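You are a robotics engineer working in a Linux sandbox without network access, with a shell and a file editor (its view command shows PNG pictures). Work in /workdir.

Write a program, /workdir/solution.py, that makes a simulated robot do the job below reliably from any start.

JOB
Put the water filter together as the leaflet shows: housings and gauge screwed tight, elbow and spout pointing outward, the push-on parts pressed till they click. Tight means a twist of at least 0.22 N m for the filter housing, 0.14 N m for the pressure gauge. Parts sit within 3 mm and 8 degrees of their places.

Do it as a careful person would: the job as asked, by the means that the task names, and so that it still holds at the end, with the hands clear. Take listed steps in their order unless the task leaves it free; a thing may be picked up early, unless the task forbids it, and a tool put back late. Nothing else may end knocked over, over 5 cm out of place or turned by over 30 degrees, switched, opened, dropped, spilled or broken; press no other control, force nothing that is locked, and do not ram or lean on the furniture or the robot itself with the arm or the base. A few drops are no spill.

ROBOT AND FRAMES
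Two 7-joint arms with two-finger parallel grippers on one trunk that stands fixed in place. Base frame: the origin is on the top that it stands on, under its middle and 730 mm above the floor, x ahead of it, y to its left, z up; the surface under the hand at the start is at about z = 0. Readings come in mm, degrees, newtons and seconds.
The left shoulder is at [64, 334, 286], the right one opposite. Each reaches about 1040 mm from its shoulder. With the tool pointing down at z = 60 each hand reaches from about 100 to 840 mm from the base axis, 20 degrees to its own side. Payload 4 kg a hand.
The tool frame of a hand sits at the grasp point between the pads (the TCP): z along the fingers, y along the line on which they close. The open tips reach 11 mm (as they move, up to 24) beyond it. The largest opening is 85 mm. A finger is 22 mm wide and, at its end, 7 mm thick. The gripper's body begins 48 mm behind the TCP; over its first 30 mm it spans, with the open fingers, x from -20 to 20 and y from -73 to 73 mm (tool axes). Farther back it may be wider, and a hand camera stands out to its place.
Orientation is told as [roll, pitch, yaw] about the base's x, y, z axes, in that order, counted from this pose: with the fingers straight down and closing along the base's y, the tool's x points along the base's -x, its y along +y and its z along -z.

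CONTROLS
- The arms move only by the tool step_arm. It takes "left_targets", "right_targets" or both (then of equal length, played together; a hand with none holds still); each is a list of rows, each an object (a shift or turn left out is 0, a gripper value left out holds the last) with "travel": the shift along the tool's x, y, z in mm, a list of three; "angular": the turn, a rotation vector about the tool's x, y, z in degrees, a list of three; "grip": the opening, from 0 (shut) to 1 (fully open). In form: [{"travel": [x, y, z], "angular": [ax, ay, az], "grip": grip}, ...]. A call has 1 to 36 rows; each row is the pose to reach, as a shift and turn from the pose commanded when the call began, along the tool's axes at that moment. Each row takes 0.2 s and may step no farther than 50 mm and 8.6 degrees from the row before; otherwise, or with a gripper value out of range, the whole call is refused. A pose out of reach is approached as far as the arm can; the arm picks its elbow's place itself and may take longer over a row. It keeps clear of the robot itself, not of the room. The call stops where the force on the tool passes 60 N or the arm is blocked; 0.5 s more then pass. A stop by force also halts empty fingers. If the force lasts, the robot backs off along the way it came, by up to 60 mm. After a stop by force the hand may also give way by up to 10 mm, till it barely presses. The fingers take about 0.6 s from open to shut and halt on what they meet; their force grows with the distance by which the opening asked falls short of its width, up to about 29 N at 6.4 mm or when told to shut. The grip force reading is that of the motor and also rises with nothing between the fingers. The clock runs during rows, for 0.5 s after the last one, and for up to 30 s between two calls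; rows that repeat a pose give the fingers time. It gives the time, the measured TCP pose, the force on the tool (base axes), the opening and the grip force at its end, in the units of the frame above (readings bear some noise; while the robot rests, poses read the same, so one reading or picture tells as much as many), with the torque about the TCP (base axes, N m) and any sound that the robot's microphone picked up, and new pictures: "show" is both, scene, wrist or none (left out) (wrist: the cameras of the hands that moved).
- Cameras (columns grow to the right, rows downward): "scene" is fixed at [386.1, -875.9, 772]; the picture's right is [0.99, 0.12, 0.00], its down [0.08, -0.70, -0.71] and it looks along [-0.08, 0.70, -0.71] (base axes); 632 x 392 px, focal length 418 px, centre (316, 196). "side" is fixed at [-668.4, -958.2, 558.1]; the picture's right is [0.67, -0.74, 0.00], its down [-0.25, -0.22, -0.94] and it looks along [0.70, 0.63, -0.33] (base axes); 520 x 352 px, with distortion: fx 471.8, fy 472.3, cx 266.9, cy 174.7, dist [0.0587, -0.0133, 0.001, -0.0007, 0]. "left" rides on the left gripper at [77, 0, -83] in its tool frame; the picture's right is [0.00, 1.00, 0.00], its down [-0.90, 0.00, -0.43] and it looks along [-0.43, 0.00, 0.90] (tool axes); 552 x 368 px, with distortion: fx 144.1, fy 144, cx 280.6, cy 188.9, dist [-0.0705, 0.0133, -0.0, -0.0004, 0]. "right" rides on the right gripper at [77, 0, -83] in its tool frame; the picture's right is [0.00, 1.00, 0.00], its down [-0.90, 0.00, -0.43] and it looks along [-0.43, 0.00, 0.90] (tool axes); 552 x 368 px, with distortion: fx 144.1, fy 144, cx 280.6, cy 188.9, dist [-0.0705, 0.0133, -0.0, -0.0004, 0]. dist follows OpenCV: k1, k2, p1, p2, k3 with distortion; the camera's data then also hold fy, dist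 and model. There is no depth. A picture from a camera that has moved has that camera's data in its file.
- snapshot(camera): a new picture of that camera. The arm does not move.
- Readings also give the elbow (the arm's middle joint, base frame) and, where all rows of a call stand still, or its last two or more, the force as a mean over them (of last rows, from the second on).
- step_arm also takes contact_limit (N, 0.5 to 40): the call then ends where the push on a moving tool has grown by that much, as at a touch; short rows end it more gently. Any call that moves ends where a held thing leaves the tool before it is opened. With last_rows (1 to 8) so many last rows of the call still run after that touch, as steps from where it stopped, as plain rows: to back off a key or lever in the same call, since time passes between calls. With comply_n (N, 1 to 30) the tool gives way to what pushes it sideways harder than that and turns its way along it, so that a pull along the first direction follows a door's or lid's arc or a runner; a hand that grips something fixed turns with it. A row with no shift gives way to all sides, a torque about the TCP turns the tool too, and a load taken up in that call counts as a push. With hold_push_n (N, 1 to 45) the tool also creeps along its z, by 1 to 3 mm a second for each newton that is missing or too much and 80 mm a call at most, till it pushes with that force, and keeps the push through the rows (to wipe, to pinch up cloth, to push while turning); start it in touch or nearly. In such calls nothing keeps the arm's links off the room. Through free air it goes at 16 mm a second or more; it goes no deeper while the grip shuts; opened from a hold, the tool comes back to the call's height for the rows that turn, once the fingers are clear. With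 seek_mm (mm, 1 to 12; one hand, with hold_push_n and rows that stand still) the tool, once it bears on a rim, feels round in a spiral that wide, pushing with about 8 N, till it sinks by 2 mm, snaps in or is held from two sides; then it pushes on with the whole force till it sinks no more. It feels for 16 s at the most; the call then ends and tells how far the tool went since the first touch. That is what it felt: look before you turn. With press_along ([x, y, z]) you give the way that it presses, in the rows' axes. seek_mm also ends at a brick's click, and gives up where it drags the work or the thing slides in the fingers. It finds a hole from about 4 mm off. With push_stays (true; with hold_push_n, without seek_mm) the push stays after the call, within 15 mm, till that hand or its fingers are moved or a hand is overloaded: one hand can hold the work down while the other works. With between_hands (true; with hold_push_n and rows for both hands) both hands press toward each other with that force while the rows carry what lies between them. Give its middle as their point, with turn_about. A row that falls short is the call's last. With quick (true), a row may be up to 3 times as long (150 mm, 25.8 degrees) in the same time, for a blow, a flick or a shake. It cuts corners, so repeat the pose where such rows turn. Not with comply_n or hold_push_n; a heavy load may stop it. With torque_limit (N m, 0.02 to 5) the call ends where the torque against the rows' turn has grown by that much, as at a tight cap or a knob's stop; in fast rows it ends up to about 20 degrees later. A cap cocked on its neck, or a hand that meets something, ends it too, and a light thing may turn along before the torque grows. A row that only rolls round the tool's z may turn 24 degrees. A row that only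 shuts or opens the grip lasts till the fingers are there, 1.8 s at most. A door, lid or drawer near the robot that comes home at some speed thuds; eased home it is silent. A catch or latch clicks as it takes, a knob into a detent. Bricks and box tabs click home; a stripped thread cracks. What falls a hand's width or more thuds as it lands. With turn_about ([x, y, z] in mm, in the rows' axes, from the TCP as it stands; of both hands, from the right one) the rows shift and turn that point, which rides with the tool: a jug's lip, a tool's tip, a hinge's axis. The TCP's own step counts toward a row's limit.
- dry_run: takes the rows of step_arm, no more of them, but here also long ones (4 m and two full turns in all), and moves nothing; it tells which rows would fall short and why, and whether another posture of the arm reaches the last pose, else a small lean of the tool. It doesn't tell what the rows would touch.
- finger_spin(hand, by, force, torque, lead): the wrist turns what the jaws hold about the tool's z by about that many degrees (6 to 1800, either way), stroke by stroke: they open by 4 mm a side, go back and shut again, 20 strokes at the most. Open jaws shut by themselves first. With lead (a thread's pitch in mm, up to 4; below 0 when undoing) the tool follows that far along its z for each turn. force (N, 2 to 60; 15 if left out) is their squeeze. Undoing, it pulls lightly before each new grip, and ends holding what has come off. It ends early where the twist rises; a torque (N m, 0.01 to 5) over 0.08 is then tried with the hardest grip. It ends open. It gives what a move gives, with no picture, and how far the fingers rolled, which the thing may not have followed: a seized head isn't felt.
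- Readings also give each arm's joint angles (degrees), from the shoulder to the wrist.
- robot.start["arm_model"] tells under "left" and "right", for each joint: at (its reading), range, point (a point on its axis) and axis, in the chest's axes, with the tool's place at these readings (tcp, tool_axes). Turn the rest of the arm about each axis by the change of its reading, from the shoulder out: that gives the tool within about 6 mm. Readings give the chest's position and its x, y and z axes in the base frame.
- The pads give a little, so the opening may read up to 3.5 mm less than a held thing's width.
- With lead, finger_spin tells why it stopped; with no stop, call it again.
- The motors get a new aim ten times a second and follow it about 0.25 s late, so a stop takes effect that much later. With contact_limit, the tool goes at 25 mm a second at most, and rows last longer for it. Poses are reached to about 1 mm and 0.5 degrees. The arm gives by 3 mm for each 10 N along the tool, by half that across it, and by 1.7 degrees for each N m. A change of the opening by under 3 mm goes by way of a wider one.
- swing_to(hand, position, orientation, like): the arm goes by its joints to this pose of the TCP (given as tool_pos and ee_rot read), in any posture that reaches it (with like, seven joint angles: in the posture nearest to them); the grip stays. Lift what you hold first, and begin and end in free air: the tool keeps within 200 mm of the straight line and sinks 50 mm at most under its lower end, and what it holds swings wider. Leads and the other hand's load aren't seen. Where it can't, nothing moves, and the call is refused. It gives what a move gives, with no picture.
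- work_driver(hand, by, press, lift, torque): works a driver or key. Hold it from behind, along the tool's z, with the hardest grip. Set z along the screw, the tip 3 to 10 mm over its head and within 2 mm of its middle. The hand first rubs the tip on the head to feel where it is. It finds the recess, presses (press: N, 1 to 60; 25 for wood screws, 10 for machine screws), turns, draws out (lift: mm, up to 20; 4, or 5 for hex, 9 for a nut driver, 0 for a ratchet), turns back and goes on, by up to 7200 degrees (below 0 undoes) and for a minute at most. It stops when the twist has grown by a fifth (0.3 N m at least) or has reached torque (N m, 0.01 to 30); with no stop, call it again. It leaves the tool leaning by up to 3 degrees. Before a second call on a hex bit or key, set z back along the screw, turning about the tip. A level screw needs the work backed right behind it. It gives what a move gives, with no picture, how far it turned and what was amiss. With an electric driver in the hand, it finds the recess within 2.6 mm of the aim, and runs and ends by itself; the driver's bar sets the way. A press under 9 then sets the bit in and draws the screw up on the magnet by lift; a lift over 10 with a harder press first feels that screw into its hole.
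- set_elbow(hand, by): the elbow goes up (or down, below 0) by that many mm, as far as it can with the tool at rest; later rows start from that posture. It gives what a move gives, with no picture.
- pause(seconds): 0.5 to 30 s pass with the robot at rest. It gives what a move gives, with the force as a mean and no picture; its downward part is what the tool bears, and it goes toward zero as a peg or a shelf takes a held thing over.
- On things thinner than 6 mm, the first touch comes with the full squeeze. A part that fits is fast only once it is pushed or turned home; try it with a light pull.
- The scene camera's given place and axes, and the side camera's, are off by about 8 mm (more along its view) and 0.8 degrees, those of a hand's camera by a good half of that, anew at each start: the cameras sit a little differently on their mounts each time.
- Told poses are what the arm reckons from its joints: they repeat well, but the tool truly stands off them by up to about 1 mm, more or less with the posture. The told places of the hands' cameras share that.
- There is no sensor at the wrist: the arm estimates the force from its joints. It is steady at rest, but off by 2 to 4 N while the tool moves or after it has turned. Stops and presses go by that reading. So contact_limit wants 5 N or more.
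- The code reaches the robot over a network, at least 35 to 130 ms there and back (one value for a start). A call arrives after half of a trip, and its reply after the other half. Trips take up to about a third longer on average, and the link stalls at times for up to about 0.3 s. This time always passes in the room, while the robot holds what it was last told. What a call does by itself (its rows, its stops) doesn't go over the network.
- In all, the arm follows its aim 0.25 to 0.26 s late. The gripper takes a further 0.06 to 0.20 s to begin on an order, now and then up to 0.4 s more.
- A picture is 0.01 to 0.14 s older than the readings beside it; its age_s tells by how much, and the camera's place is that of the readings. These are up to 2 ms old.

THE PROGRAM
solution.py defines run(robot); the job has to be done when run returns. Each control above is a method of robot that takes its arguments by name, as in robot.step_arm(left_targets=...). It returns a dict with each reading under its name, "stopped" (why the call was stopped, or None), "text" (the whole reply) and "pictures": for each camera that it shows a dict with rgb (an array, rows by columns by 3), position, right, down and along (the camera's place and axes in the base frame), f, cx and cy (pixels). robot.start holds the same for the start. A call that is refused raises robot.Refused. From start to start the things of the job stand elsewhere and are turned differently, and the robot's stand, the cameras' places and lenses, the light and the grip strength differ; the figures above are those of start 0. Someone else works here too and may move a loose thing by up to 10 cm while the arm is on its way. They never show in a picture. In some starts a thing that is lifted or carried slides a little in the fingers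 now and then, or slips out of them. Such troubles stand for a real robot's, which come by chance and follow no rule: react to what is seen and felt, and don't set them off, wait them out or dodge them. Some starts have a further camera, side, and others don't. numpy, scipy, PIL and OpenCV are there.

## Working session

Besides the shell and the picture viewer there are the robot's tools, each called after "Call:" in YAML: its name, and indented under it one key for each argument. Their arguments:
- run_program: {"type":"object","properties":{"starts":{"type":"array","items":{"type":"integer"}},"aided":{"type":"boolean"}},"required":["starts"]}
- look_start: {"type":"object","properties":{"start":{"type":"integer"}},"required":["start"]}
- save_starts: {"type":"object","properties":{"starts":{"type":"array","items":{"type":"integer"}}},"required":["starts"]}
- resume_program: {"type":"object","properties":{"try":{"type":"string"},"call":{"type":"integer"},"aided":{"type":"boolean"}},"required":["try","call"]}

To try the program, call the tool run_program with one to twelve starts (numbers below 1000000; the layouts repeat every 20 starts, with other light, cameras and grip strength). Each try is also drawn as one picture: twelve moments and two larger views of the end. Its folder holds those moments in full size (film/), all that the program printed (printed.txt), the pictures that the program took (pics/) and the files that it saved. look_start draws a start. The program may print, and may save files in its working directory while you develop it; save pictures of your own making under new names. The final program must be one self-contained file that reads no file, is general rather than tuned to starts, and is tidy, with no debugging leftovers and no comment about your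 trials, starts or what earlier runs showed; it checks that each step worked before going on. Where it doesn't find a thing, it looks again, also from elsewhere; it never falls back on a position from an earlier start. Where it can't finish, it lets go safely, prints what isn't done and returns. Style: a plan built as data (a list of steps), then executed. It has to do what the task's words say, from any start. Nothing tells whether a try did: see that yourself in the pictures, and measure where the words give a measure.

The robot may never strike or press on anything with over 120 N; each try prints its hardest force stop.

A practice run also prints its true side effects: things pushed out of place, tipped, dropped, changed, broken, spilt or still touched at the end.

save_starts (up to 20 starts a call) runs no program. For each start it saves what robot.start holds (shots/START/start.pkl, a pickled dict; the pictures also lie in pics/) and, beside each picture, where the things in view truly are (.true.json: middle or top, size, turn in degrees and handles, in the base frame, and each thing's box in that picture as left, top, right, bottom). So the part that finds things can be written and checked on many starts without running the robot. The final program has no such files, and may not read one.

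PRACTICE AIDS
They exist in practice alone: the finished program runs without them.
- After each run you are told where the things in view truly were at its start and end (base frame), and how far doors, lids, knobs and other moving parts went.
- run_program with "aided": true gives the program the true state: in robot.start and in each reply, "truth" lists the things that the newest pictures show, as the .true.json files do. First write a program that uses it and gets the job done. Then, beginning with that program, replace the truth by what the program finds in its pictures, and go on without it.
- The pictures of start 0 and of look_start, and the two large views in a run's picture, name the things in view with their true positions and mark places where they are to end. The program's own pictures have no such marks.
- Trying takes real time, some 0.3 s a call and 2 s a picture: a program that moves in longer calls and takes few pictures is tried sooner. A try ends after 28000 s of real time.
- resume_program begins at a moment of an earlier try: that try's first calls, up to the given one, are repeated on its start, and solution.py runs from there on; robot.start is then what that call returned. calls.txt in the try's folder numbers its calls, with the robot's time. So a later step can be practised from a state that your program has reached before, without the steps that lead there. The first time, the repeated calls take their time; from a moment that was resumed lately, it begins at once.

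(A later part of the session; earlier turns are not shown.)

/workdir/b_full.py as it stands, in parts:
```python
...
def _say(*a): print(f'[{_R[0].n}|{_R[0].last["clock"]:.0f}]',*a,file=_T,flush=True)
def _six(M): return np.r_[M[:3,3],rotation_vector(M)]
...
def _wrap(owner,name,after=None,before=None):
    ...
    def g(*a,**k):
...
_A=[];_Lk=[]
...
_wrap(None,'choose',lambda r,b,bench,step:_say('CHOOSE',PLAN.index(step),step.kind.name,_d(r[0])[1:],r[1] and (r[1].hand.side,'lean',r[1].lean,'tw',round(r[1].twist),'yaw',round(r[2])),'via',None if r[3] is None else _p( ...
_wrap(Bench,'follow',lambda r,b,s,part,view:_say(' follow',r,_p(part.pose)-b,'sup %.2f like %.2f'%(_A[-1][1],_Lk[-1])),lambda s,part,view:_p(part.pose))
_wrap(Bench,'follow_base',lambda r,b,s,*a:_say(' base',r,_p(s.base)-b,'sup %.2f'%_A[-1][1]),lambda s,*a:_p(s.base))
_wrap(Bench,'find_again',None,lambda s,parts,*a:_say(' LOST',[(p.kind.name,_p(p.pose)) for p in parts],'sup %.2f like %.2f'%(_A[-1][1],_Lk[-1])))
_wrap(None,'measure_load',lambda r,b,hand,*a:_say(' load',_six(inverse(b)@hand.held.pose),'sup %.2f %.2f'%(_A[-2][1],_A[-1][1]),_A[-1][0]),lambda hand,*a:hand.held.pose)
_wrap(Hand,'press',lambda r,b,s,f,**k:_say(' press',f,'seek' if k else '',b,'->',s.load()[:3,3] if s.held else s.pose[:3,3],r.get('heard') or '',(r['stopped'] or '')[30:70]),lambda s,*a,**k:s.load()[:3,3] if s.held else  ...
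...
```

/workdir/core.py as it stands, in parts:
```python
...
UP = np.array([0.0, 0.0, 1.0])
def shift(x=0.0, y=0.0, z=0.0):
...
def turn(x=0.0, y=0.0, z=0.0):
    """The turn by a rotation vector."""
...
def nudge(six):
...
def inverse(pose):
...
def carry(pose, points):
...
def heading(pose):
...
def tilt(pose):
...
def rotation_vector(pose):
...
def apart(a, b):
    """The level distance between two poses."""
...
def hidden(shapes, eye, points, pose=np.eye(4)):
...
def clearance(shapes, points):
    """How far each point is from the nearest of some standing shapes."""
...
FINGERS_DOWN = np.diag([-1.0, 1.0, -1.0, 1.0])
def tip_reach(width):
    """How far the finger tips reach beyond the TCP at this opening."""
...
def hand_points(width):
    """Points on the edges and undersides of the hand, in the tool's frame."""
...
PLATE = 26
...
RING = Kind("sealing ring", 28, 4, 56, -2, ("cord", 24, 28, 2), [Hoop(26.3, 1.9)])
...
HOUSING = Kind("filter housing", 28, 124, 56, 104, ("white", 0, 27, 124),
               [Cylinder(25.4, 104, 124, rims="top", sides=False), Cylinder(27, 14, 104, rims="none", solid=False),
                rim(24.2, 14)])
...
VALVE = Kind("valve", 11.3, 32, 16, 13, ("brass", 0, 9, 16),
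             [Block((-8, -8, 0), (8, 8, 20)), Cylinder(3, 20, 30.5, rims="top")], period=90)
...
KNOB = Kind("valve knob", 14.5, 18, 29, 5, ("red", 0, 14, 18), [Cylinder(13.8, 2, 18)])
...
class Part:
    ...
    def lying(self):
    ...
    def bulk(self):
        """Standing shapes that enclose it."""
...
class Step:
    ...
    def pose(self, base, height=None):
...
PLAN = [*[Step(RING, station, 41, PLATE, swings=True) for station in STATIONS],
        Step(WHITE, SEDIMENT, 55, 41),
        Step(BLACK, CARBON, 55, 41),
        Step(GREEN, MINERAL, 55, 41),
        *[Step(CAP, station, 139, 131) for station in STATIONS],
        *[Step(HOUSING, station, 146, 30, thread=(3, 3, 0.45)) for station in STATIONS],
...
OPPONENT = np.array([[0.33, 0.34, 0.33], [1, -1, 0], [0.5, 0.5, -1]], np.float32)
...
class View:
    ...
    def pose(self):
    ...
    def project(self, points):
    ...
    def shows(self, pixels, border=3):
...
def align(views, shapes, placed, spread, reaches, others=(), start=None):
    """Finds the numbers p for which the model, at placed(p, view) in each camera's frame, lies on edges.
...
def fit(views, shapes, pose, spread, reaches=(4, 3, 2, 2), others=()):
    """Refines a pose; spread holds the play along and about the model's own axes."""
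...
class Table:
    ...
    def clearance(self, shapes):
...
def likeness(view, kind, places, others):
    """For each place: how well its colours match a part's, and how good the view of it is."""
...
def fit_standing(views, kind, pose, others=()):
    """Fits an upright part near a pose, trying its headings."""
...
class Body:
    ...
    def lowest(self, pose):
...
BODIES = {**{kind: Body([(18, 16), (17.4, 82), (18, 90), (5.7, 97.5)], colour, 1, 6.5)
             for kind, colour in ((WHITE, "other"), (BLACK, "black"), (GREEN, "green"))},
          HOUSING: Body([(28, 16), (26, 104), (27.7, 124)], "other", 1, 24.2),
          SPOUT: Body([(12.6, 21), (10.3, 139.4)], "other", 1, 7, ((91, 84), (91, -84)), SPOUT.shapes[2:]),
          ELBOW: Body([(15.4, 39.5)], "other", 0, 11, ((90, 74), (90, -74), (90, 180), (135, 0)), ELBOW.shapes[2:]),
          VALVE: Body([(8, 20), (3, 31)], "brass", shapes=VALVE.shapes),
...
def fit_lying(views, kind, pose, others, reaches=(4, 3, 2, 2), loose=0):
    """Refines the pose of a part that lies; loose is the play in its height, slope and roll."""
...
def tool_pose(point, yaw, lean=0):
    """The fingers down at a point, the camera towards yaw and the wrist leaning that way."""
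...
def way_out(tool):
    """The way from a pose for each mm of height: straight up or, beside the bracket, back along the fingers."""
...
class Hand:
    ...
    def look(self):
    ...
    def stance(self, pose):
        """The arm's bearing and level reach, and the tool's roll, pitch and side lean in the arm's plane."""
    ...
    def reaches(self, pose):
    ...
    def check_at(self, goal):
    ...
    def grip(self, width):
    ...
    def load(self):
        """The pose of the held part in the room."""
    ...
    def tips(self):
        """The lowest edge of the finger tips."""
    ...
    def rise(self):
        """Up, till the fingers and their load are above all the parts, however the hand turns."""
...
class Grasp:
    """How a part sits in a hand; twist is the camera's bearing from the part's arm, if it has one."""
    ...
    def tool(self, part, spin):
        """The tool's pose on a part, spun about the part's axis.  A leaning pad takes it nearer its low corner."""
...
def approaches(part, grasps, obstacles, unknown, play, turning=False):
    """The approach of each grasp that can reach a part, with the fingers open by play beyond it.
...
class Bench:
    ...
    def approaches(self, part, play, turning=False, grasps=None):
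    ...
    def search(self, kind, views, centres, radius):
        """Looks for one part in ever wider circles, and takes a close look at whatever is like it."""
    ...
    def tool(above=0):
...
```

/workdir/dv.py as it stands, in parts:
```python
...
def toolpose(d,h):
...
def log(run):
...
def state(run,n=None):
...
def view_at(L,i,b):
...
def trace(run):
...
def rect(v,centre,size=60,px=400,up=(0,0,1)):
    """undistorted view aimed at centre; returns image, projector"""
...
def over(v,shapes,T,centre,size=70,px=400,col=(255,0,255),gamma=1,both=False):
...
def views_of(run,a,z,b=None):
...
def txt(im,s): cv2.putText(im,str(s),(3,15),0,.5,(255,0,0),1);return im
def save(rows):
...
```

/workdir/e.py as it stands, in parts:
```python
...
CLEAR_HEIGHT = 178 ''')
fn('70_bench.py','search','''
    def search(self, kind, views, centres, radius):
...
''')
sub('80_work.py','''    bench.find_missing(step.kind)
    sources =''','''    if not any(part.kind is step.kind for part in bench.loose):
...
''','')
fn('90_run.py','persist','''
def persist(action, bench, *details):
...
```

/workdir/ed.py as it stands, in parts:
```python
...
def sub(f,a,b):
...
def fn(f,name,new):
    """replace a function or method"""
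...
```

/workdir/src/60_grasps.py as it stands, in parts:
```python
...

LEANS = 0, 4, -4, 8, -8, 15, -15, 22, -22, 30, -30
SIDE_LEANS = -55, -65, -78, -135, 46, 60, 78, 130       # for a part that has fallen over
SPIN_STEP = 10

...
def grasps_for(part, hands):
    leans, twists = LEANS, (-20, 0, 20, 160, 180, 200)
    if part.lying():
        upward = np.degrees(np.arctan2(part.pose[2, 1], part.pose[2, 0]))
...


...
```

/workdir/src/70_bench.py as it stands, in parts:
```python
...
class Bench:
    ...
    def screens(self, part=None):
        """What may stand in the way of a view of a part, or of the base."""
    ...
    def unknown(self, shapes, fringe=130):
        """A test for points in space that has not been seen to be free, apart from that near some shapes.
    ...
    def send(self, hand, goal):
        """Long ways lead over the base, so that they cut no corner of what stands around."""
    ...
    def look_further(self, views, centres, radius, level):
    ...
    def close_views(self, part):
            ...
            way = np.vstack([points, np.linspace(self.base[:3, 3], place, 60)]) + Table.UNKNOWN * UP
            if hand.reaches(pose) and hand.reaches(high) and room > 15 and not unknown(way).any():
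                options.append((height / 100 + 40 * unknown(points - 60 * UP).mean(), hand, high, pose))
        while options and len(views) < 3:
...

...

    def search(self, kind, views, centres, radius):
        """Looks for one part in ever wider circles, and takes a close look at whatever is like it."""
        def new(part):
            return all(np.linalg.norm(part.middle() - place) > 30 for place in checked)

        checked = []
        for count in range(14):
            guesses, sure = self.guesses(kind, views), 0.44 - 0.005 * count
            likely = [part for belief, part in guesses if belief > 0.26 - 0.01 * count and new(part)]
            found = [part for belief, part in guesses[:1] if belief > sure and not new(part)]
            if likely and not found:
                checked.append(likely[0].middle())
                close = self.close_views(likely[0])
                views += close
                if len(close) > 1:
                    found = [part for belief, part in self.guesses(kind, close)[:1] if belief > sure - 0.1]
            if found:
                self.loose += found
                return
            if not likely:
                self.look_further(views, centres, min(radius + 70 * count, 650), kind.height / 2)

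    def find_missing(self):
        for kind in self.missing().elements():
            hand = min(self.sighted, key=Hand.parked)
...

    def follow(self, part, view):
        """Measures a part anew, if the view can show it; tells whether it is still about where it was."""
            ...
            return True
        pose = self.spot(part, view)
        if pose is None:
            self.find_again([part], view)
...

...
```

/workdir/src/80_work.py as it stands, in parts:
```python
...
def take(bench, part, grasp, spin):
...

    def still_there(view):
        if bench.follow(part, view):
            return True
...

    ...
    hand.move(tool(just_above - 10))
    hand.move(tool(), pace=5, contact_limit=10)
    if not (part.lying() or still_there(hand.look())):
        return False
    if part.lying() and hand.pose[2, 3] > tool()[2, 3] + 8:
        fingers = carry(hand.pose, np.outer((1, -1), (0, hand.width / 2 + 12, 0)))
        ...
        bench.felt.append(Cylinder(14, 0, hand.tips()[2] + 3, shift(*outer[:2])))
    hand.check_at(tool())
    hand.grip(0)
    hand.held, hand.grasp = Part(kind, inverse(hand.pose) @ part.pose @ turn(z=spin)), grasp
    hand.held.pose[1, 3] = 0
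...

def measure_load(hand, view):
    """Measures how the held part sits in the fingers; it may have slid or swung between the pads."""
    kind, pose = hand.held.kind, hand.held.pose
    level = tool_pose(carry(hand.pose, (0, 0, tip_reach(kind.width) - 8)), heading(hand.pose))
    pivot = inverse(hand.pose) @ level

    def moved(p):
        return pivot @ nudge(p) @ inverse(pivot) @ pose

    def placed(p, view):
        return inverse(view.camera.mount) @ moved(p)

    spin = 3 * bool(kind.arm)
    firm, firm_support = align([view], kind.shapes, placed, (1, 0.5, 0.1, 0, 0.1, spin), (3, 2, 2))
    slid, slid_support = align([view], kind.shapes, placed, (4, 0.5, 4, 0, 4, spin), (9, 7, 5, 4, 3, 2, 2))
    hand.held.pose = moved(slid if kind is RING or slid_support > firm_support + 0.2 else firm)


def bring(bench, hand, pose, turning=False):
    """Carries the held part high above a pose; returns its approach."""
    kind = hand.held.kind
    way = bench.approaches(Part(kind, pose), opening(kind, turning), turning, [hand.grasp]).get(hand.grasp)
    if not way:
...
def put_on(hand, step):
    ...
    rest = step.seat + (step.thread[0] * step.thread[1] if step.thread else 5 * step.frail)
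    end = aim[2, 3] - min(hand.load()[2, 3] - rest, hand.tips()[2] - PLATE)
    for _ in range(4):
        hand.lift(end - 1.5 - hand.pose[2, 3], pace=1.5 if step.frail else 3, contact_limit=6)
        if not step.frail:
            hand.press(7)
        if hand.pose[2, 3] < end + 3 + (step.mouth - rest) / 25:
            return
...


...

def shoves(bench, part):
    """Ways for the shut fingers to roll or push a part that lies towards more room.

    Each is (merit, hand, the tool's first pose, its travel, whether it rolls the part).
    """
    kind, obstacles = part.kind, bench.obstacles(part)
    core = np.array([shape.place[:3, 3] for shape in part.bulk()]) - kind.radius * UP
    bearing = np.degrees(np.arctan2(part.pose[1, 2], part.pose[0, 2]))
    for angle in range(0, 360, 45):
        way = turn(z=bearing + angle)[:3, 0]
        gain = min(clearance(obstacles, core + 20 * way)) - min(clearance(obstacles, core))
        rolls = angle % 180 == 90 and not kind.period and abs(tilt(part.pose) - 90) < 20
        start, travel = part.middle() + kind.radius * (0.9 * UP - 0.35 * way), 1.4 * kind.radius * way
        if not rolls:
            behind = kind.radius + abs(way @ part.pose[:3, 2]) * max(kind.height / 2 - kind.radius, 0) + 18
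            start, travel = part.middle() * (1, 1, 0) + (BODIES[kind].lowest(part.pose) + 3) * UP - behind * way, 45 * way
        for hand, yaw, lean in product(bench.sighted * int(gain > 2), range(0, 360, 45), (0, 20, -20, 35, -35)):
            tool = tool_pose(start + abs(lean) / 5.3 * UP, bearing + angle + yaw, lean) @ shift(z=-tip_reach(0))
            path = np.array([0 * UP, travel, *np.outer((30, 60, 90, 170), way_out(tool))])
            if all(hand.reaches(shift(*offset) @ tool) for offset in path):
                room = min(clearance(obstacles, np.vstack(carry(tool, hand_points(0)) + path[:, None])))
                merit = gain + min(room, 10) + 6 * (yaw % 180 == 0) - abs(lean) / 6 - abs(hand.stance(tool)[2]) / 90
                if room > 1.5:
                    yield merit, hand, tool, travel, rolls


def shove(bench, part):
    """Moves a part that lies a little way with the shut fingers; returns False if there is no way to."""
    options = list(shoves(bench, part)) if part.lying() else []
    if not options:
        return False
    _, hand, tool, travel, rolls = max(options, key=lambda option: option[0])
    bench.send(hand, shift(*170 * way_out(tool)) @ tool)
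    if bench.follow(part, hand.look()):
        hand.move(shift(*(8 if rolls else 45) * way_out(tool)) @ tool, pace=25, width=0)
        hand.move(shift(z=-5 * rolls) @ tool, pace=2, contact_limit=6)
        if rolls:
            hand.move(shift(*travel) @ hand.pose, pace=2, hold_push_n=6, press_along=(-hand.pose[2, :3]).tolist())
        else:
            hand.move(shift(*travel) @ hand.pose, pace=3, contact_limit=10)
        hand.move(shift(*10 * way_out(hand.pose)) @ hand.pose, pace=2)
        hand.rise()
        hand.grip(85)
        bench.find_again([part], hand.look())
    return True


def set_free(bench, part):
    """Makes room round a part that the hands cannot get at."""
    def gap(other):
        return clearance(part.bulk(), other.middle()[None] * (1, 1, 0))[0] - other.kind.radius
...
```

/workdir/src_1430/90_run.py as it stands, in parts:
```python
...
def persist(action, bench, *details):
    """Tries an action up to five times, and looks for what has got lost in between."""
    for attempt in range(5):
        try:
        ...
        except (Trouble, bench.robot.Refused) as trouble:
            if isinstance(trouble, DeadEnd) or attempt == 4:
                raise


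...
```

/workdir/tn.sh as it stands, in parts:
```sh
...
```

```bash
cd /workdir && cat > t33.py <<'E'
from dv import *
import os
out=[]
vec=lambda s,k=1:np.array(s.split('[')[k].split(']')[0].split(),float)
for d in sorted(glob.glob('runs/03[045]_*')+glob.glob('runs/025_*')):
    run=os.path.basename(d)
    try: T=trace(run);L=log(run);b=state(run,9999)
    except Exception as e: print(run,e);continue
    c=None
    for n,s in T:
        if s.startswith('CHOOSE'):
            m=re.search(r"\('(\w+)', 'lean', (-?\d+), 'tw', (-?\d+)",s);st=PLAN[int(s.split()[1])]
            c=dict(run=run,i=PLAN.index(st),side=m[1],lean=int(m[2]),tw=int(m[3]),loads=[],pos=None,peck=None) if m and 'via None' in s and st.kind not in(RING,KNOB) and ', 0) (' in s else None
        if not c: continue
        if s.startswith('load'): c['loads'].append((n,vec(s)))
        if s.startswith('peck'): c['peck']=vec(s)
        if s.startswith('press') and c['pos'] is None and c['loads']:
            H=inverse(Grasp(None,c['lean'],c['tw']).tool(Part(st.kind,shift(z=0)),0))
            H[:3,3]=carry(inverse(toolpose(L[n][2],c['side'])),vec(s,2))
            H=H@shift(*-sum(l[1][:3] for l in c['loads']));c['pos']=H
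        if s.startswith(('on ','stood')) and c['pos'] is not None:
            dz=sum(l[1][2] for l in c['loads']);rest=st.seat+(st.thread[0]*st.thread[1] if st.thread else 0)
            c['slide']=vec(s)[2]-dz-rest if s.startswith('on ') else int(s.split(',')[3])-st.kind.height/2-dz
            c['views']=[view_at(L,l[0],b) for l in c['loads'][:2]]
            for v in c['views']: v.image=None;v.memory={}
            out.append(c);c=None
print(len(out));pickle.dump(out,open('tmp/loads.pkl','wb'))
E
python3 t33.py; ls -la tmp/loads.pkl; cat > t34.py <<'E'
from dv import *
import collections
C=pickle.load(open('tmp/loads.pkl','rb'))
R=[]
for c in C:
    kind=PLAN[c['i']].kind;pose=c['pos'];res=[]
    for view in c['views']:
        view.image=view.rgb.astype(np.float32)@OPPONENT.T;H=view.holder
        level = tool_pose(carry(H, (0, 0, tip_reach(kind.width) - 8)), heading(H))
        pivot = inverse(H) @ level
        moved=lambda p: pivot @ nudge(p) @ inverse(pivot) @ pose
        placed=lambda p,view: inverse(view.camera.mount) @ moved(p)
        spin = 3 * bool(kind.arm)
        sh=kind.shapes[1:] if 'cartr' in kind.name and len(sys.argv)>1 else kind.shapes
        res.append([align([view], sh, lambda p,v:placed(p+(0,0,z,0,0,0),v), (1, 0.5, 0.1, 0, 0.1, spin), (3, 2, 2)) for z in (0,2,4,6,8,10)])
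        view.image=None;view.memory={}
    R.append((c['run'],c['loads'][0][0],kind.name,c['lean'],c['slide'],c['peck'],res))
pickle.dump(R,open('tmp/lres.pkl','wb'))
E
time OMP_NUM_THREADS=1 python3 t34.py; cat > t35.py <<'E'
from dv import *
R=pickle.load(open('tmp/lres.pkl','rb'))
for run,n,k,lean,slide,peck,res in R:
    sc=np.array([[s-0.015*p[0]**2 for p,s in r] for r in res])
    gain=(sc[:,1:].max(1)-sc[:,0])
    if slide>2.6 or gain.max()>0.1: print(run[1:3],run[9:],n,k[:11],lean,'%.1f'%slide,(sc*100).astype(int).tolist(),np.round([p[0] for p,s in res[0]],1)[:4])
E
python3 t35.py
```

```text
464
-rw-r--r-- 1 agent agent 1320287098 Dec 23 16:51 tmp/loads.pkl
30 50 414 filter hous 8 9.1 [[44, 41, 48, 44, 45, 45], [44, 41, 50, 49, 46, 47]] [ 1.2  0.3 -0.1 -1.6]
30 50 629 filter hous 0 6.0 [[48, 69, 79, 63, 54, 49], [45, 67, 77, 61, 51, 45]] [ 2.   1.6  0.4 -0.5]
30 50 1077 inlet elbow -8 2.8 [[70, 64, 48, 40, 34, 37], [63, 53, 38, 35, 40, 41]] [-0.2 -0.9 -1.2 -1.5]
30 55 1034 spout 0 0.5 [[56, 57, 55, 52, 50, 46], [39, 57, 53, 53, 53, 47]] [2.  1.3 0.9 0.6]
30 57 947 spout 0 0.9 [[54, 65, 66, 60, 59, 56], [59, 60, 64, 61, 61, 60]] [-0.3  1.3 -0.1  0. ]
30 65 607 valve 8 2.7 [[70, 54, 40, 44, 36, 37], [66, 48, 56, 46, 43, 48]] [-0.4 -1.6  0.2 -0.6]
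30 65 661 pressure ga -8 -0.4 [[41, 50, 46, 40, 21, 41], [43, 82, 68, 48, 32, 35]] [-0.6 -0.2 -0.9 -1.5]
34 48 467 filter hous 0 2.9 [[52, 64, 66, 49, 41, 37], [54, 64, 66, 47, 40, 35]] [ 0.6  0.3 -0.9 -1.6]
34 58 1117 pressure ga -8 2.1 [[61, 76, 88, 85, 56, 53], [53, 66, 87, 86, 74, 51]] [ 0.5 -0.2  0.3 -0.7]
34 65 270 black cartr 0 2.7 [[59, 73, 68, 55, 48, 55], [57, 71, 69, 56, 52, 52]] [ 1.5  0.5 -0.5 -1.5]
34 69 1342 inlet elbow 4 29.8 [[74, 55, 46, 41, 37, 32], [79, 61, 32, 33, 35, 27]] [-0.1 -1.2 -2.2  0.3]
35 94 907 spout 0 0.6 [[41, 42, 53, 51, 44, 42], [37, 35, 49, 46, 45, 43]] [ 0.  -0.8 -0.9 -1. ]
35 95 202 white cartr -22 4.0 [[49, 58, 59, 52, 42, 46], [51, 61, 61, 54, 44, 47]] [1.8 1.3 0.7 0. ]
35 95 341 white cartr 0 5.0 [[61, 49, 47, 48, 45, 44], [44, 48, 56, 45, 47, 44]] [0.1 0.2 0.1 0.7]
35 95 506 black cartr 0 9.0 [[22, 25, 36, 42, 48, 42], [29, 31, 35, 37, 47, 49]] [0.9 0.8 0.5 2.4]
35 95 1207 month marke 30 2.9 [[48, 27, 31, 30, 27, 30], [72, 21, 29, 22, 26, 25]] [-1.  -0.9  0.6 -0.4]
35 98 647 pressure ga -8 -0.4 [[79, 91, 53, 47, 51, 46], [75, 73, 48, 38, 42, 30]] [ 0.6 -0.5  0.3 -0.4]
real	0m24.714s
user	0m22.799s
sys	0m1.852s
```

```bash
cd /workdir && rm tmp/loads.pkl; cat ed.py; ./tn.sh 035_start83 830 1125 "guess|look |base True|stroke" | awk 'NR<16 || NR>44'; for a in "94 505-507" "94 516-518" "94 849-851" "95 74-77" "95 982-984" "89 383-388"; do set -- $a; echo "== $a"; python3 calls.py 035_start$1 $2; done
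```

```text
import re
def sub(f,a,b):
    f='/workdir/src/'+f;s=open(f).read();assert s.count(a)==1,(f,s.count(a),a[:60]);open(f,'w').write(s.replace(a,b))
def fn(f,name,new):
    """replace a function or method"""
    f='/workdir/src/'+f;s=open(f).read()
    m=re.search(r'^( *)def '+name+r'\(.*\n(?:(?:\1 +.*)?\n)*',s,re.M);assert m,name
    tail=re.search(r'\n*$',m[0])[0]
    open(f,'w').write(s[:m.start()]+(new.strip('\n')+tail if new else '')+s[m.end():])
835 load [0.1 -0.2 0. -0. -0. 0.6] sup 0.79 0.80 [0.9 0. -1.1 0. -0.3 -0.4]
839 stood ('elbow', 300, 40, 20, 0)
839 CHOOSE 18 inlet elbow (300, 40, 20, 0) ('left', 'lean', 0, 'tw', 200, 'yaw', 0) via None
847 follow True [0.4 1.1 0. 1.9] sup 0.80 like 0.90
849 follow True [-1. 0.7 0. -0.7] sup 0.80 like 0.88
852 follow True [0.2 0.1 0. 0.3] sup 0.80 like 0.76
856 load [0.1 0.2 0. -0. 0. 0. ] sup 0.81 0.92 [0.2 0.3 -0.9 0. 0.9 0. ]
858 load [0.1 0. 0. -0. 0. 0. ] sup 0.69 0.79 [0.1 0. -0.3 0. 1.2 -0. ]
861 press 7 [214.2 -240. 39.6] -> [214.1 -240.1 39.6] 
867 peck 2 caught 39.6 found [-0.8 0.5] []
869 press 7 [213.3 -240.3 25.8] -> [213.3 -240.2 25.8] 
869 on [213.3 -240.2 25.8] ['snap']
872 seated [-0.9 -0. 1.7 0. 0. -0.5] sup 0.77 0.78 ['snap']
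876 STEP 19 spout real 2196
876 CHOOSE 19 spout (16, 207, 69, 0) ('right', 'lean', 8, 'tw', -20, 'yaw', 0) via None
932 CHOOSE 19 spout (16, 205, 69, 0) ('right', 'lean', 8, 'tw', -20, 'yaw', 0) via None
934 follow True [1. 0.1 0. -1.4] sup 0.70 like 0.91
936 follow True [-0.7 0.7 0. 1.7] sup 0.75 like 0.59
939 follow False [0.1 0.3 0. 160. ] sup 0.74 like 0.95
939 CHOOSE 19 spout (17, 206, 69, 0) ('right', 'lean', 8, 'tw', 160, 'yaw', 0) via None
942 follow False [-0.3 -1. 0. -160.7] sup 0.64 like 0.65
942 TROUBLE the spout could not be picked up
945 STEP 19 spout real 2297
945 CHOOSE 19 spout (16, 205, 69, 0) ('right', 'lean', 8, 'tw', -20, 'yaw', 0) via None
947 follow True [0.3 -0. 0. 0.5] sup 0.71 like 0.95
949 follow True [-0. 0.4 0. 0.3] sup 0.80 like 0.59
952 follow False [-0.2 0.6 0. 160. ] sup 0.73 like 0.70
952 CHOOSE 19 spout (16, 206, 69, 0) ('right', 'lean', 8, 'tw', 160, 'yaw', 0) via None
955 follow False [0.2 -1. 0. -159.9] sup 0.68 like 0.67
955 CHOOSE 19 spout (17, 205, 69, 0) ('right', 'lean', 8, 'tw', -20, 'yaw', 0) via None
957 follow True [-0. -0.3 0. -1.6] sup 0.70 like 0.89
959 follow True [-0.3 0.6 0. 1.5] sup 0.78 like 0.60
962 follow True [-0.1 0.4 0. 0.2] sup 0.70 like 0.56
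968 load [-0.1 -0. 0. 0. 0. -0.6] sup 0.67 0.68 [0.3 0.2 -0.7 0. -0.3 0.5]
970 load [0.4 -0.6 0. -0. -0. 0.5] sup 0.65 0.64 [-0.4 0.4 -0.9 0. -2.4 -0.3]
973 press 7 [444.7 -266.9 53.1] -> [445.9 -267.2 53.1] 
1084 peck 37 caught 53.1 found [1.9 -2.4] []
1084 TROUBLE the spout does not go on
1091 load [0.2 0.1 -0. 0. 0. -1.2] sup 0.47 0.64 [0.3 0.1 -1.6 0. -3.2 1.2]
1095 stood ('spout', 410, -31, 70, 0)
1096 STEP 19 spout real 2501
1096 CHOOSE 19 spout (410, -30, 70, 0) ('right', 'lean', 0, 'tw', 0, 'yaw', 0) via None
1098 follow False [-4.3 -4.2 0. 0.5] sup 0.65 like 0.78
1098 CHOOSE 19 spout (406, -34, 70, 0) ('right', 'lean', 0, 'tw', 0, 'yaw', 0) via None
1100 follow True [-0.2 -0.3 0. 0. ] sup 0.64 like 0.79
1102 follow True [-0.4 -0.8 0. -0.8] sup 0.73 like 0.94
1105 follow True [-0.4 -0.2 0. 0.2] sup 0.76 like 0.65
1109 load [0.2 0.4 0. 0. 0. -0.2] sup 0.57 0.64 [0.8 -0.5 -1.6 0. -0.4 0.9]
1111 load [0.3 -0.1 0. 0. -0. 0.1] sup 0.63 0.62 [0.5 0.1 -0.9 0. 0.6 0.1]
1114 press 7 [445.7 -267.3 34.7] -> [445.7 -267.3 34.7] 
1114 on [445.7 -267.3 34.7] ['snap']
1117 seated [-0.5 -0.3 -0.2 0. 0. 0.7] sup 0.67 0.59 ['snap']
== 94 505-507
505 r step_  [415.5, -73.3, 62.8] [0.2, -8.1, -133.8] F [-1.5, -1.0, -0.5] T 0.1 w 31.6  
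506 r step_ cont=10 [415.2, -73.6, 39.0] [-0.1, -8.1, -134.1] F [1.4, -0.7, -1.2] T -0.02 w 31.6  
507 snap right
== 94 516-518
516 r step_  [415.3, -73.5, 63.2] [0.0, -7.9, 133.7] F [1.9, 0.0, -1.7] T 0.06 w 31.6  
517 r step_ cont=10 [416.1, -73.1, 38.4] [0.0, -7.9, 133.7] F [0.3, 0.6, 0.2] T 0.04 w 31.6  
518 snap right
== 94 849-851
849 r step_  [93.2, -456.4, 71.7] [0.2, -29.9, 70.0] F [-0.1, -0.1, -2.5] T -0.33 w 46.8  
850 r step_ cont=10 [94.1, -455.7, 41.2] [0.2, -29.9, 70.0] F [-0.8, -0.7, 0.9] T 0.06 w 46.8  
851 snap right
== 95 74-77
74 snap left
75 l step_  [403.4, 431.0, 63.5] [0.4, 14.9, -164.4] F [0.4, -2.3, 0.3] T 0.13 w 32.5  
76 l step_ cont=10 [402.6, 430.3, 39.3] [-0.2, 15.1, -164.6] F [-0.3, 1.6, 0.0] T 0.08 w 32.5  
77 snap left
== 95 982-984
982 l step_  [371.1, 260.1, 61.4] [0.1, -4.0, -177.9] F [0.3, 0.1, -0.6] T 0.02 w 32.5  
983 l step_ cont=10 [372.0, 258.7, 38.3] [0.1, -4.0, -177.4] F [1.0, 1.8, -0.4] T -0.11 w 32.5  
984 snap left
== 89 383-388
383 l swing  [143.3, 83.7, 272.2] [0.0, 0.2, 67.7] F [0.7, 0.0, 0.0] T 0.07 w 64.1  
384 swing_to {'refused': 'it found no way there; nothing moved'}
385 l swing  [48.8, 56.7, 277.5] [-0.1, -0.2, 39.6] F [1.6, -0.3, 0.4] T -0.05 w 64.1  
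386 swing_to {'refused': 'it found no way there; nothing moved'}
387 l swing  [1.1, 77.3, 316.2] [0.0, -0.2, 25.6] F [0.9, 0.2, -2.0] T 0.02 w 64.1  
388 swing_to {'refused': 'it found no way there; nothing moved'}
```

```bash
cd /workdir; ./tn.sh 035_start89 375 470 | head -24; python3 calls.py 035_start89 403-420;  ./tn.sh 035_start89 700 760 | head -20; sed -n '/^def fit_standing/,/^def /p' src/45_finding.py
```

```text
375 SEARCH filter housing 3 [('housing', -17, -182, 28, 90)]
375 STEP 10 filter housing real 1169
375 CHOOSE 10 filter housing (-17, -182, 28, 90) ('left', 'lean', -55, 'tw', 0, 'yaw', -10) via [330. -270. 0. 0.]
388 TROUBLE the left hand did not get where it was sent
391 STEP 10 filter housing real 1280
391 CHOOSE 10 filter housing (-17, -182, 28, 90) ('right', 'lean', -55, 'tw', 0, 'yaw', 0) via [420. 180. 0. 0.]
412 load [0.1 -0.2 -0. -0. 0. 0. ] sup 0.07 0.16 [4.4 -0.1 -2.2 0. 3. 0. ]
417 stood ('housing', 419, 181, 65, 0)
417 CHOOSE 10 filter housing (420, 180, 62, 0) ('right', 'lean', 0, 'tw', 0, 'yaw', -20) via None
420 LOST [('inlet screen', array([459.6, 271.4, 0. , 0. ])), ('filter housing', array([420., 180., 0., 70.]))] sup 0.23 like
431 SEARCH inlet screen 3 [('screen', 496, 310, 12, 0)]
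443 SEARCH filter housing 4 [('housing', 416, 240, 28, 90)]
443 CHOOSE 10 filter housing (416, 240, 28, 90) ('left', 'lean', -55, 'tw', 0, 'yaw', 0) via [330. -270. 0. 0.]
455 load [-0.6 -0. 0.1 0. 0.1 -0. ] sup 0.46 0.64 [-1. 0.3 -0.9 0. -0.7 0. ]
460 stood ('housing', 330, -270, 63, 0)
460 CHOOSE 10 filter housing (330, -270, 62, 0) ('right', 'lean', 0, 'tw', 0, 'yaw', -280) via None
403 r step_  [-23.4, -183.5, 104.4] [0.1, -35.2, 8.6] F [1.0, -1.4, -2.4] T 0.45 w 72.4  
404 snap right
405 r step_  [-22.7, -182.6, 94.9] [-0.4, -34.8, 9.0] F [0.6, -1.3, -2.1] T 0.46 w 72.4  
406 r step_ cont=10 [-23.0, -183.5, 33.1] [0.2, -34.9, 8.7] F [-1.5, 1.3, 0.3] T -0.14 w 72.4  
407 r step_  [-23.2, -183.4, 33.2] [0.2, -34.8, 8.7] F [-0.8, 1.2, 0.9] T -0.16 w 55.1  
408 r step_  [-22.8, -184.4, 247.7] [0.2, -34.9, 8.7] F [-0.6, -0.3, -0.5] T 0.04 w 55.1  
409 r swing  [-63.9, -101.1, 262.9] [0.0, -0.1, -37.5] F [-2.1, 0.3, 1.4] T -0.14 w 55.1  
410 r swing  [98.7, -72.7, 263.1] [0.1, -0.2, -78.8] F [-2.6, 1.1, 0.4] T -0.49 w 55.1  
411 r swing  [418.9, 174.8, 248.6] [0.5, 55.1, -109.7] F [-1.1, 0.5, -0.3] T -0.47 w 54.0  
412 snap right
413 r step_  [416.4, 175.9, 81.1] [0.1, 55.4, -110.0] F [1.5, 1.9, 1.1] T -0.26 w 54.0  
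414 r step_ cont=6 [416.4, 176.0, 72.6] [0.1, 55.3, -110.0] F [-1.1, -1.9, -0.7] T -0.07 w 54.0  row 8 (right hand): the force on the tool changed by as much as was a
415 r step_  [416.4, 176.0, 72.7] [0.1, 55.3, -110.0] F [-0.7, -0.8, -0.1] T -0.07 w 64.4  
416 r step_  [398.9, 127.5, 109.0] [0.1, 55.3, -110.0] F [-0.9, -1.4, -1.9] T -0.03 w 64.4  
417 r step_  [398.3, 127.3, 153.6] [0.1, 55.3, -110.0] F [-1.8, 0.4, -2.3] T -0.03 w 64.4  
418 r step_  [399.2, 126.7, 198.3] [0.2, 55.3, -109.9] F [-0.9, -1.2, -1.6] T 0.07 w 64.4  
419 r swing  [419.3, 179.9, 301.4] [0.0, 0.2, -130.1] F [-0.8, -1.2, -0.6] T -0.22 w 64.4  
420 snap right
700 seated [-0.9 0.3 0.3 0. 0. 0. ] sup 0.73 0.73 []
704 STEP 13 valve real 2114
704 CHOOSE 13 valve (74, 3, 16, 0) None via None
704 ROLL ('valve', 74, 3, 16, 0) False ('valve', 74, 3, 16, 0)
704 TROUBLE the valve is out of reach
720 SEARCH valve 5 [('valve', 68, -2, 8, 90)]
720 STEP 13 valve real 2147
720 CHOOSE 13 valve (68, -2, 8, 90) None via None
729 LOST [('valve', array([80.5, 6.6, 8. , -148.1]))] sup 0.45 like 0.00
743 SEARCH valve 4 [('valve', 66, -35, 16, 0)]
743 ROLL ('valve', 68, -2, 8, 90) True ('valve', 67, -2, 8, 90)
743 CHOOSE 13 valve (66, -35, 16, 0) ('right', 'lean', 30, 'tw', 0, 'yaw', -90) via None
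756 load [-0.4 0.1 0. 0. -0. -0. ] sup 0.67 0.82 [3. -0. -2.1 0. -0.7 0. ]
758 load [1.4 -0. -0. 0. -0. -0. ] sup 0.78 0.82 [2.2 0.1 -0.2 0. 1.3 0. ]
760 load [0.3 -0.1 0. 0. -0. -0. ] sup 0.77 0.79 [0.6 0.1 -0.1 0. 1.3 0. ]
def fit_standing(views, kind, pose, others=()):
    """Fits an upright part near a pose, trying its headings."""
    if kind.period:
        turned = [pose @ turn(z=yaw) for yaw in range(0, kind.period, 5 if kind.arm else 10)]
        turned.sort(key=lambda guess: -arm_match(views, kind, guess))
        tries = [fit(views, kind.shapes, guess, (3, 3, 0, 0, 0, 4), (3, 2), others) for guess in turned[:9]]
        pose = max(tries, key=lambda found: found[1] + 0.3 * arm_match(views, kind, found[0]))[0]
    return fit(views, kind.shapes, pose, (4, 4, 0, 0, 0, 6 * bool(kind.period)), (3, 2, 2), others)


def sightings(views, kind, level, allowed, others):
```

```bash
cd /workdir && cat > t36.py <<'E'
from dv import *
import core
b=state('035_start89',704)
p=[p for p in b.loose if p.kind is VALVE][0];print(p.pose[:3,3],heading(p.pose))
for leans in ((30,-30),(38,-38),(45,-45),(46,-55)):
    A=b.approaches(p,16,grasps=[Grasp(h,l,0) for h in b.hands for l in leans])
    print([(g.hand.side,g.lean,round(a.cost,1),a.spin) for g,a in A.items()])
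b,V=views_of('035_start89',705,745,b)
print([v.i for v in V])
save([[txt(rect(v,np.array([72,-10,10.]),130,300)[0],v.i) for v in V[i:i+5]] for i in (2,7)])
E
python3 t36.py; cat > t37.py <<'E'
from dv import *
import os
R=[]
for d in sorted(glob.glob('runs/03[045]_*')):
    f=open(d+'/log.pkl','rb')
    while True:
        try: n,kw,r,t=pickle.load(f)
        except Exception: break
        if n=='swing_to':
            T=toolpose({'x_tool_pos':kw['position'],'x_ee_rot':kw['orientation']},'x');s=np.array([64,334 if kw['hand']=='left' else -334])
            w=(T[:3,3]-317*T[:3,2])[:2]-s;pole=np.array([-60,0])-s
            a=np.clip(w@pole/(w@w),0,1);R.append((round(np.linalg.norm(w*a-pole)),'refused' in r))
R.sort();print([f'{a}{"R"*b}' for a,b in R[:70]],[a for a,b in R if b])
E
python3 t37.py
```

```text
[74.13  2.56  0.  ] 38.460437633414806
[]
[('left', -38, np.float64(14.7), np.int64(-180)), ('right', -38, np.float64(15.3), np.int64(-180))]
[]
[]
[705, 706, 708, 710, 713, 717, 720, 722, 729, 733, 737, 743]
['21R', '21R', '21R', '36', '36', '36', '36', '42', '46', '49', '53', '57', '72', '72', '72', '72', '72', '72', '72', '77', '77', '77', '77', '77', '79', '80', '80', '80', '80', '80', '80', '81', '81', '81', '83', '84', '84', '86', '89', '90', '90R', '91', '91', '93', '93', '93R', '95', '95', '95', '95R', '98', '98', '99', '100', '101', '102', '102', '103', '103', '106', '107R', '108', '112', '113', '117', '118', '119', '119', '121', '121'] [21, 21, 21, 90, 93, 95, 107, 123, 135, 209, 242, 270, 273, 356]
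```

View /workdir/tmp/a.png

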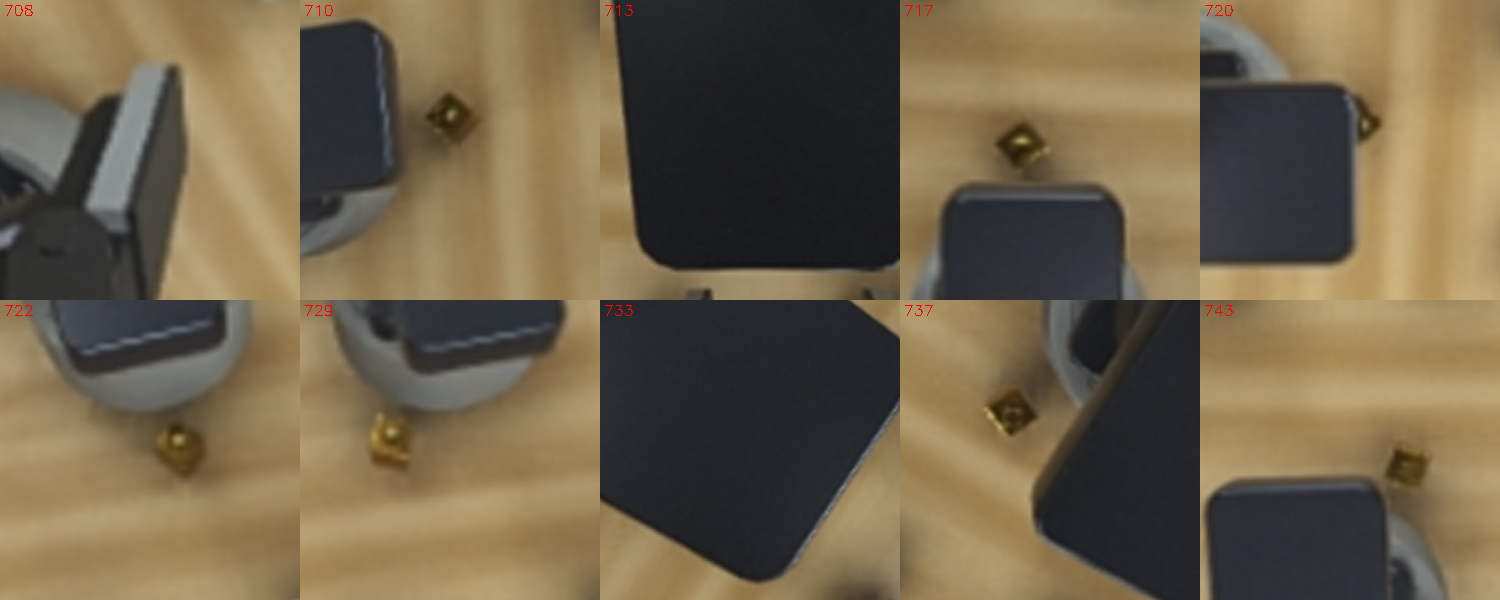

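```bash
cd /workdir && cp -r src src_1700 && cat > e1.py <<'E'
from ed import *
fn('80_work.py','measure_load','''
def measure_load(hand, view):
    """Measures how the held part sits in the fingers; that it has slid or swung between the pads must be plain."""
    kind, pose = hand.held.kind, hand.held.pose
    level = tool_pose(carry(hand.pose, (0, 0, tip_reach(kind.width) - 8)), heading(hand.pose))
    pivot = inverse(hand.pose) @ level

    def trial(slide, swing, spread=(1, 0.5, 0.1, 0, 0.1, 3 * bool(kind.arm)), reaches=(3, 2, 2)):
        def moved(p):
            return pivot @ nudge(p + (0, 0, slide, 0, swing, 0)) @ inverse(pivot) @ pose

        p, support = align([view], kind.shapes, lambda p, _: inverse(view.camera.mount) @ moved(p), spread, reaches)
        return support - 0.015 * p[0] ** 2 - 0.11 * bool(slide) - 0.2 * bool(swing), moved(p)

    if kind is RING:
        trials = [trial(0, 0, (4, 0.5, 4, 0, 4, 0), (9, 7, 5, 4, 3, 2, 2))]
    else:
        trials = [trial(slide, 0) for slide in (0, 3, 5, 7, 9, 11)]
        if max(merit for merit, _ in trials) < 0.4:
            trials += [trial(slide, swing) for slide, swing in product((0, 4, 8), range(-24, 25, 3))]
    hand.held.pose = max(trials, key=lambda found: found[0])[1]
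''')
sub('80_work.py','''        if hand.pose[2, 3] < end + 3 + (step.mouth - rest) / 25:''','''        if hand.pose[2, 3] < end + slack:''')
sub('80_work.py','''hand.tips()[2] - PLATE)
''','''hand.tips()[2] - PLATE)
    slack = 3.6 if step.swings else np.clip(step.mouth - rest - 5, 3.3, 8)      # it may have slid in the fingers
''')
sub('80_work.py','''    def still_there(view):
        if bench.follow(part, view):''','''    def still_there(view, any_heading=True):
        if bench.follow(part, view, any_heading):''')
sub('80_work.py','''    hand.move(tool(), pace=5, contact_limit=10)
    if not (part.lying() or still_there(hand.look())):
        return False
    if part.lying() and hand.pose[2, 3] > tool()[2, 3] + 8:''','''    aim = tool()
    hand.move(aim, pace=5, contact_limit=10)
    if not (part.lying() or still_there(hand.look(), any_heading=False)):
        return False
    if part.lying() and hand.pose[2, 3] > aim[2, 3] + 8:''')
sub('80_work.py','''    hand.check_at(tool())
    hand.grip(0)
''','''    hand.check_at(aim)
    hand.grip(0)
    if kind is VALVE:       # the pads square it
        part.pose[:3, :3] = (hand.pose @ inverse(tool()) @ part.pose)[:3, :3]
''')
fn('80_work.py','shoves','''
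def shoves(bench, part):
    """Ways to push a part towards more room, to roll it there, or to drag it there by its ends.

    Each is (merit, manner, hand, the tool's first pose, its opening, its travel).
    """
    kind, obstacles, middle = part.kind, bench.obstacles(part), part.middle()
    foot = middle * (1, 1, 0) + (3 + (BODIES[kind].lowest(part.pose) if part.lying() else part.pose[2, 3])) * UP
    core = np.array([shape.place[:3, 3] for shape in part.bulk()]) * (1, 1, 0) + foot * UP
    bearing = np.degrees(np.arctan2(part.pose[1, 2], part.pose[0, 2]))
    for angle in range(0, 360, 45):
        way = turn(z=bearing + angle)[:3, 0]
        gain = min(clearance(obstacles, core + 20 * way)) - min(clearance(obstacles, core))
        behind = kind.radius + abs(way @ part.pose[:3, 2]) * max(kind.height / 2 - kind.radius, 0) + 18
        crosswise = angle % 180 == 90 and abs(tilt(part.pose) - 90) < 20
        moves = [("push", foot - behind * way, 0, 45 * way)]
        if crosswise and kind.height < 50:
            moves.append(("drag", foot + 7 * way, kind.height + OPEN_TO_TAKE, 35 * way))
        elif crosswise and not kind.arm:
            moves = [("roll", middle + kind.radius * (0.9 * UP - 0.35 * way), 0, 1.4 * kind.radius * way)]
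        for move, hand, yaw, lean in product(moves, bench.sighted, range(0, 360, 45), (0, 20, -20, 35, -35)):
            manner, start, width, travel = move
            tool = tool_pose(start + abs(lean) / 5.3 * UP, bearing + angle + yaw, lean) @ shift(z=-tip_reach(0))
            path = np.array([0 * UP, travel, *np.outer((30, 60, 90, 170), way_out(tool))])
            if gain > 2 and not (width and yaw % 180) and all(hand.reaches(shift(*offset) @ tool) for offset in path):
                room = min(clearance(obstacles, np.vstack(carry(tool, hand_points(width)) + path[:, None])))
                merit = gain + min(room, 10) + 6 * (yaw % 180 == 0) - abs(lean) / 6 - abs(hand.stance(tool)[2]) / 90
                if room > 1.5:
                    yield merit, manner, hand, tool, width, travel
''')
fn('80_work.py','shove','''
def shove(bench, part):
    """Moves a part that cannot topple a little way over the table; returns False if there is no way to."""
    options = list(shoves(bench, part)) if part.lying() or part.kind.height < 50 else []
    if not options:
        return False
    _, manner, hand, tool, width, travel = max(options, key=lambda option: option[0])
    rolls = manner == "roll"
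    bench.send(hand, shift(*170 * way_out(tool)) @ tool)
    if bench.follow(part, hand.look()):
        hand.move(shift(*(8 if rolls else 45) * way_out(tool)) @ tool, pace=25, width=width)
        hand.move(shift(z=-5 * rolls) @ tool, pace=2, contact_limit=6)
        if rolls:
            hand.move(shift(*travel) @ hand.pose, pace=2, hold_push_n=6, press_along=(-hand.pose[2, :3]).tolist())
        else:
            hand.grip(0)
            hand.move(shift(*travel) @ hand.pose, pace=3, contact_limit=10)
            hand.grip(width)
        hand.move(shift(*10 * way_out(hand.pose)) @ hand.pose, pace=2)
        hand.rise()
        hand.grip(85)
        bench.find_again([part], hand.look())
    return True
''')
fn('70_bench.py','spot','''
    def spot(self, part, view, any_heading=True):
        """The pose at which a view shows a part, if that is near the last one."""
        kind, others = part.kind, self.screens(part)
        if part.lying():
            pose, support = fit_lying([view], kind, part.pose, others)
            return pose if support > 0.35 else None
        if kind.arm and any_heading:
            any_heading = view.shows(view.project(carry(part.pose, np.array([(kind.arm[2], 0, kind.arm[3])])))).all()
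        if any_heading:
            pose, support = fit_standing([view], kind, part.pose, others)
        else:
            pose, support = fit([view], kind.shapes, part.pose, (4, 4, 0, 0, 0, 4 * bool(kind.period)), (3, 2, 2), others)
        match, _ = likeness(view, kind, pose[None, :3, 3], others)
        return pose if support > (0.3 if match > 0.15 else 0.5) else None
''')
sub('70_bench.py','def follow(self, part, view):','def follow(self, part, view, any_heading=True):')
sub('70_bench.py','pose = self.spot(part, view)\n','pose = self.spot(part, view, any_heading)\n')
fn('70_bench.py','search','''
    def search(self, kind, views, centres, radius):
        """Looks for one part in ever wider circles, and takes a close look at whatever is like it.

        The more of the table has been seen, the less sure the best find has to be.
        """
        checked, finds = [], []
        for count in range(14):
            guesses = self.guesses(kind, views)
            fresh = [guess for guess in guesses if all(np.linalg.norm(guess[1].middle() - old) > 30 for old in checked)]
            finds += [(belief - 0.1, part) for belief, part in guesses[:1] if (belief, part) not in fresh]
            likely = fresh and fresh[0][0] > 0.26 - 0.015 * count
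            if likely:
                checked.append(fresh[0][1].middle())
                close = self.close_views(fresh[0][1])
                views += close
                finds += self.guesses(kind, close)[:1] if len(close) > 1 else []
            belief, part = max(finds, key=lambda find: find[0], default=(0, None))
            if belief > max(0.34 - 0.018 * count, 0.15):
                self.loose.append(part)
                return
            if not likely:
                self.look_further(views, centres, min(radius + 70 * count, 650), kind.height / 2)
''')
sub('70_bench.py','''            if hand.reaches(pose) and hand.reaches(high) and room > 15 and not unknown(way).any():
''','''            blocked = hidden(self.obstacles(part), (pose @ hand.camera.mount)[:3, 3], place[None]).any()
            if hand.reaches(pose) and hand.reaches(high) and room > 15 and not (blocked or unknown(way).any()):
''')
sub('60_grasps.py','22, -22, 30, -30\n','22, -22, 30, -30\nSTEEP_LEANS = 38, -38                                   # for a part that stands under the bracket\n')
sub('60_grasps.py','''    leans, twists = LEANS, (-20, 0, 20, 160, 180, 200)
''','''    leans, twists = LEANS + STEEP_LEANS * int(apart(part.pose, np.eye(4)) < 100), (-20, 0, 20, 160, 180, 200)
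''')
sub('90_run.py','up to five times','up to eight times');sub('90_run.py','range(5)','range(8)');sub('90_run.py','attempt == 4','attempt == 7')
E
python3 e1.py && sed -i "s/_wrap(Bench,'follow',lambda r,b,s,part,view:/_wrap(Bench,'follow',lambda r,b,s,part,view,*a:/; s/lambda s,part,view:_p(part.pose))/lambda s,part,view,*a:_p(part.pose))/" devhook.py && python3 - <<'E'
s=open('/workdir/devhook.py').read()
a=s.index("_wrap(None,'measure_load'");z=s.index("\n",a)
s=s[:a]+"_wrap(None,'measure_load',lambda r,b,hand,*a:_say(' load',_six(inverse(b[0])@hand.held.pose),'sup %.2f %.2f'%(_A[b[1]][1],max(x[1] for x in _A[b[1]:]))),lambda hand,*a:(hand.held.pose,len(_A)))"+s[z:]
open('/workdir/devhook.py','w').write(s)
E
./build.sh "" && cat > t38.py <<'E'
from dv import *
b,V=views_of('035_start87',602,617)
b=state('035_start87',700)
g=b.guesses(VALVE,V[1:4]);print([(round(x,2),p.middle(),tilt(p.pose)) for x,p in g])
p=g[0][1];b.loose.append(p)
print([ (v.i,fit_lying([v],VALVE,p.pose,b.screens(p))[1]) for v in V])
t=time.time();r=choose(b,PLAN[13]);print(r[1:],time.time()-t)
o=sorted(shoves(b,p),key=lambda o:-o[0]);print([(round(x[0],1),x[1],x[2].side,x[3][:3,3],tilt(x[3]@FINGERS_DOWN),x[5]) for x in o[:3]])
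row=[over(v,BODIES[VALVE].shapes,p.pose,p.middle(),70,300,gamma=.6) for v in V[:4]]
# swung housing
b,V=views_of('035_start89',412,412);L=log('035_start89');h=b.hands[1];h.pose=V[0].holder
G=Grasp(h,-55,0);h.held=Part(HOUSING,inverse(G.tool(Part(HOUSING,np.eye(4)),0)));p0=h.held.pose
r2=[over(V[0],HOUSING.shapes,h.load(),carry(h.load(),62*UP),200,400)]
t=time.time();measure_load(h,V[0]);M=inverse(p0)@h.held.pose;print(M[:3,3],rotation_vector(M),time.time()-t)
r2.append(over(V[0],HOUSING.shapes,h.load(),carry(h.pose@p0,62*UP),200,400))
save([row,r2])
E
python3 t38.py
```

```text
[(np.float64(0.2), array([ 244.68, -233.32,    7.16]), np.float64(91.51571280643797)), (np.float64(0.14), array([ 247.67, -234.69,   16.  ]), np.float64(0.0)), (np.float64(0.12), array([ 135.46, -493.67,    8.  ]), np.float64(90.0)), (np.float64(0.06), array([ 143.39, -474.42,   16.  ]), np.float64(0.0))]
[(602, 0.5399806950293713), (605, 0.5065599926021663), (609, 0.41796838854654594), (613, 0.5092460286544519), (615, 0.6251284659782873), (617, 0.5511525120249569)]
(None, None, None) 0.4654078483581543
[]
[-26.03  -0.19   7.13] [-0.17 24.01  0.12] 0.3307774066925049Traceback (most recent call last):
  File "<stdin>", line 2, in <module>
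ValueError: substring not found
```

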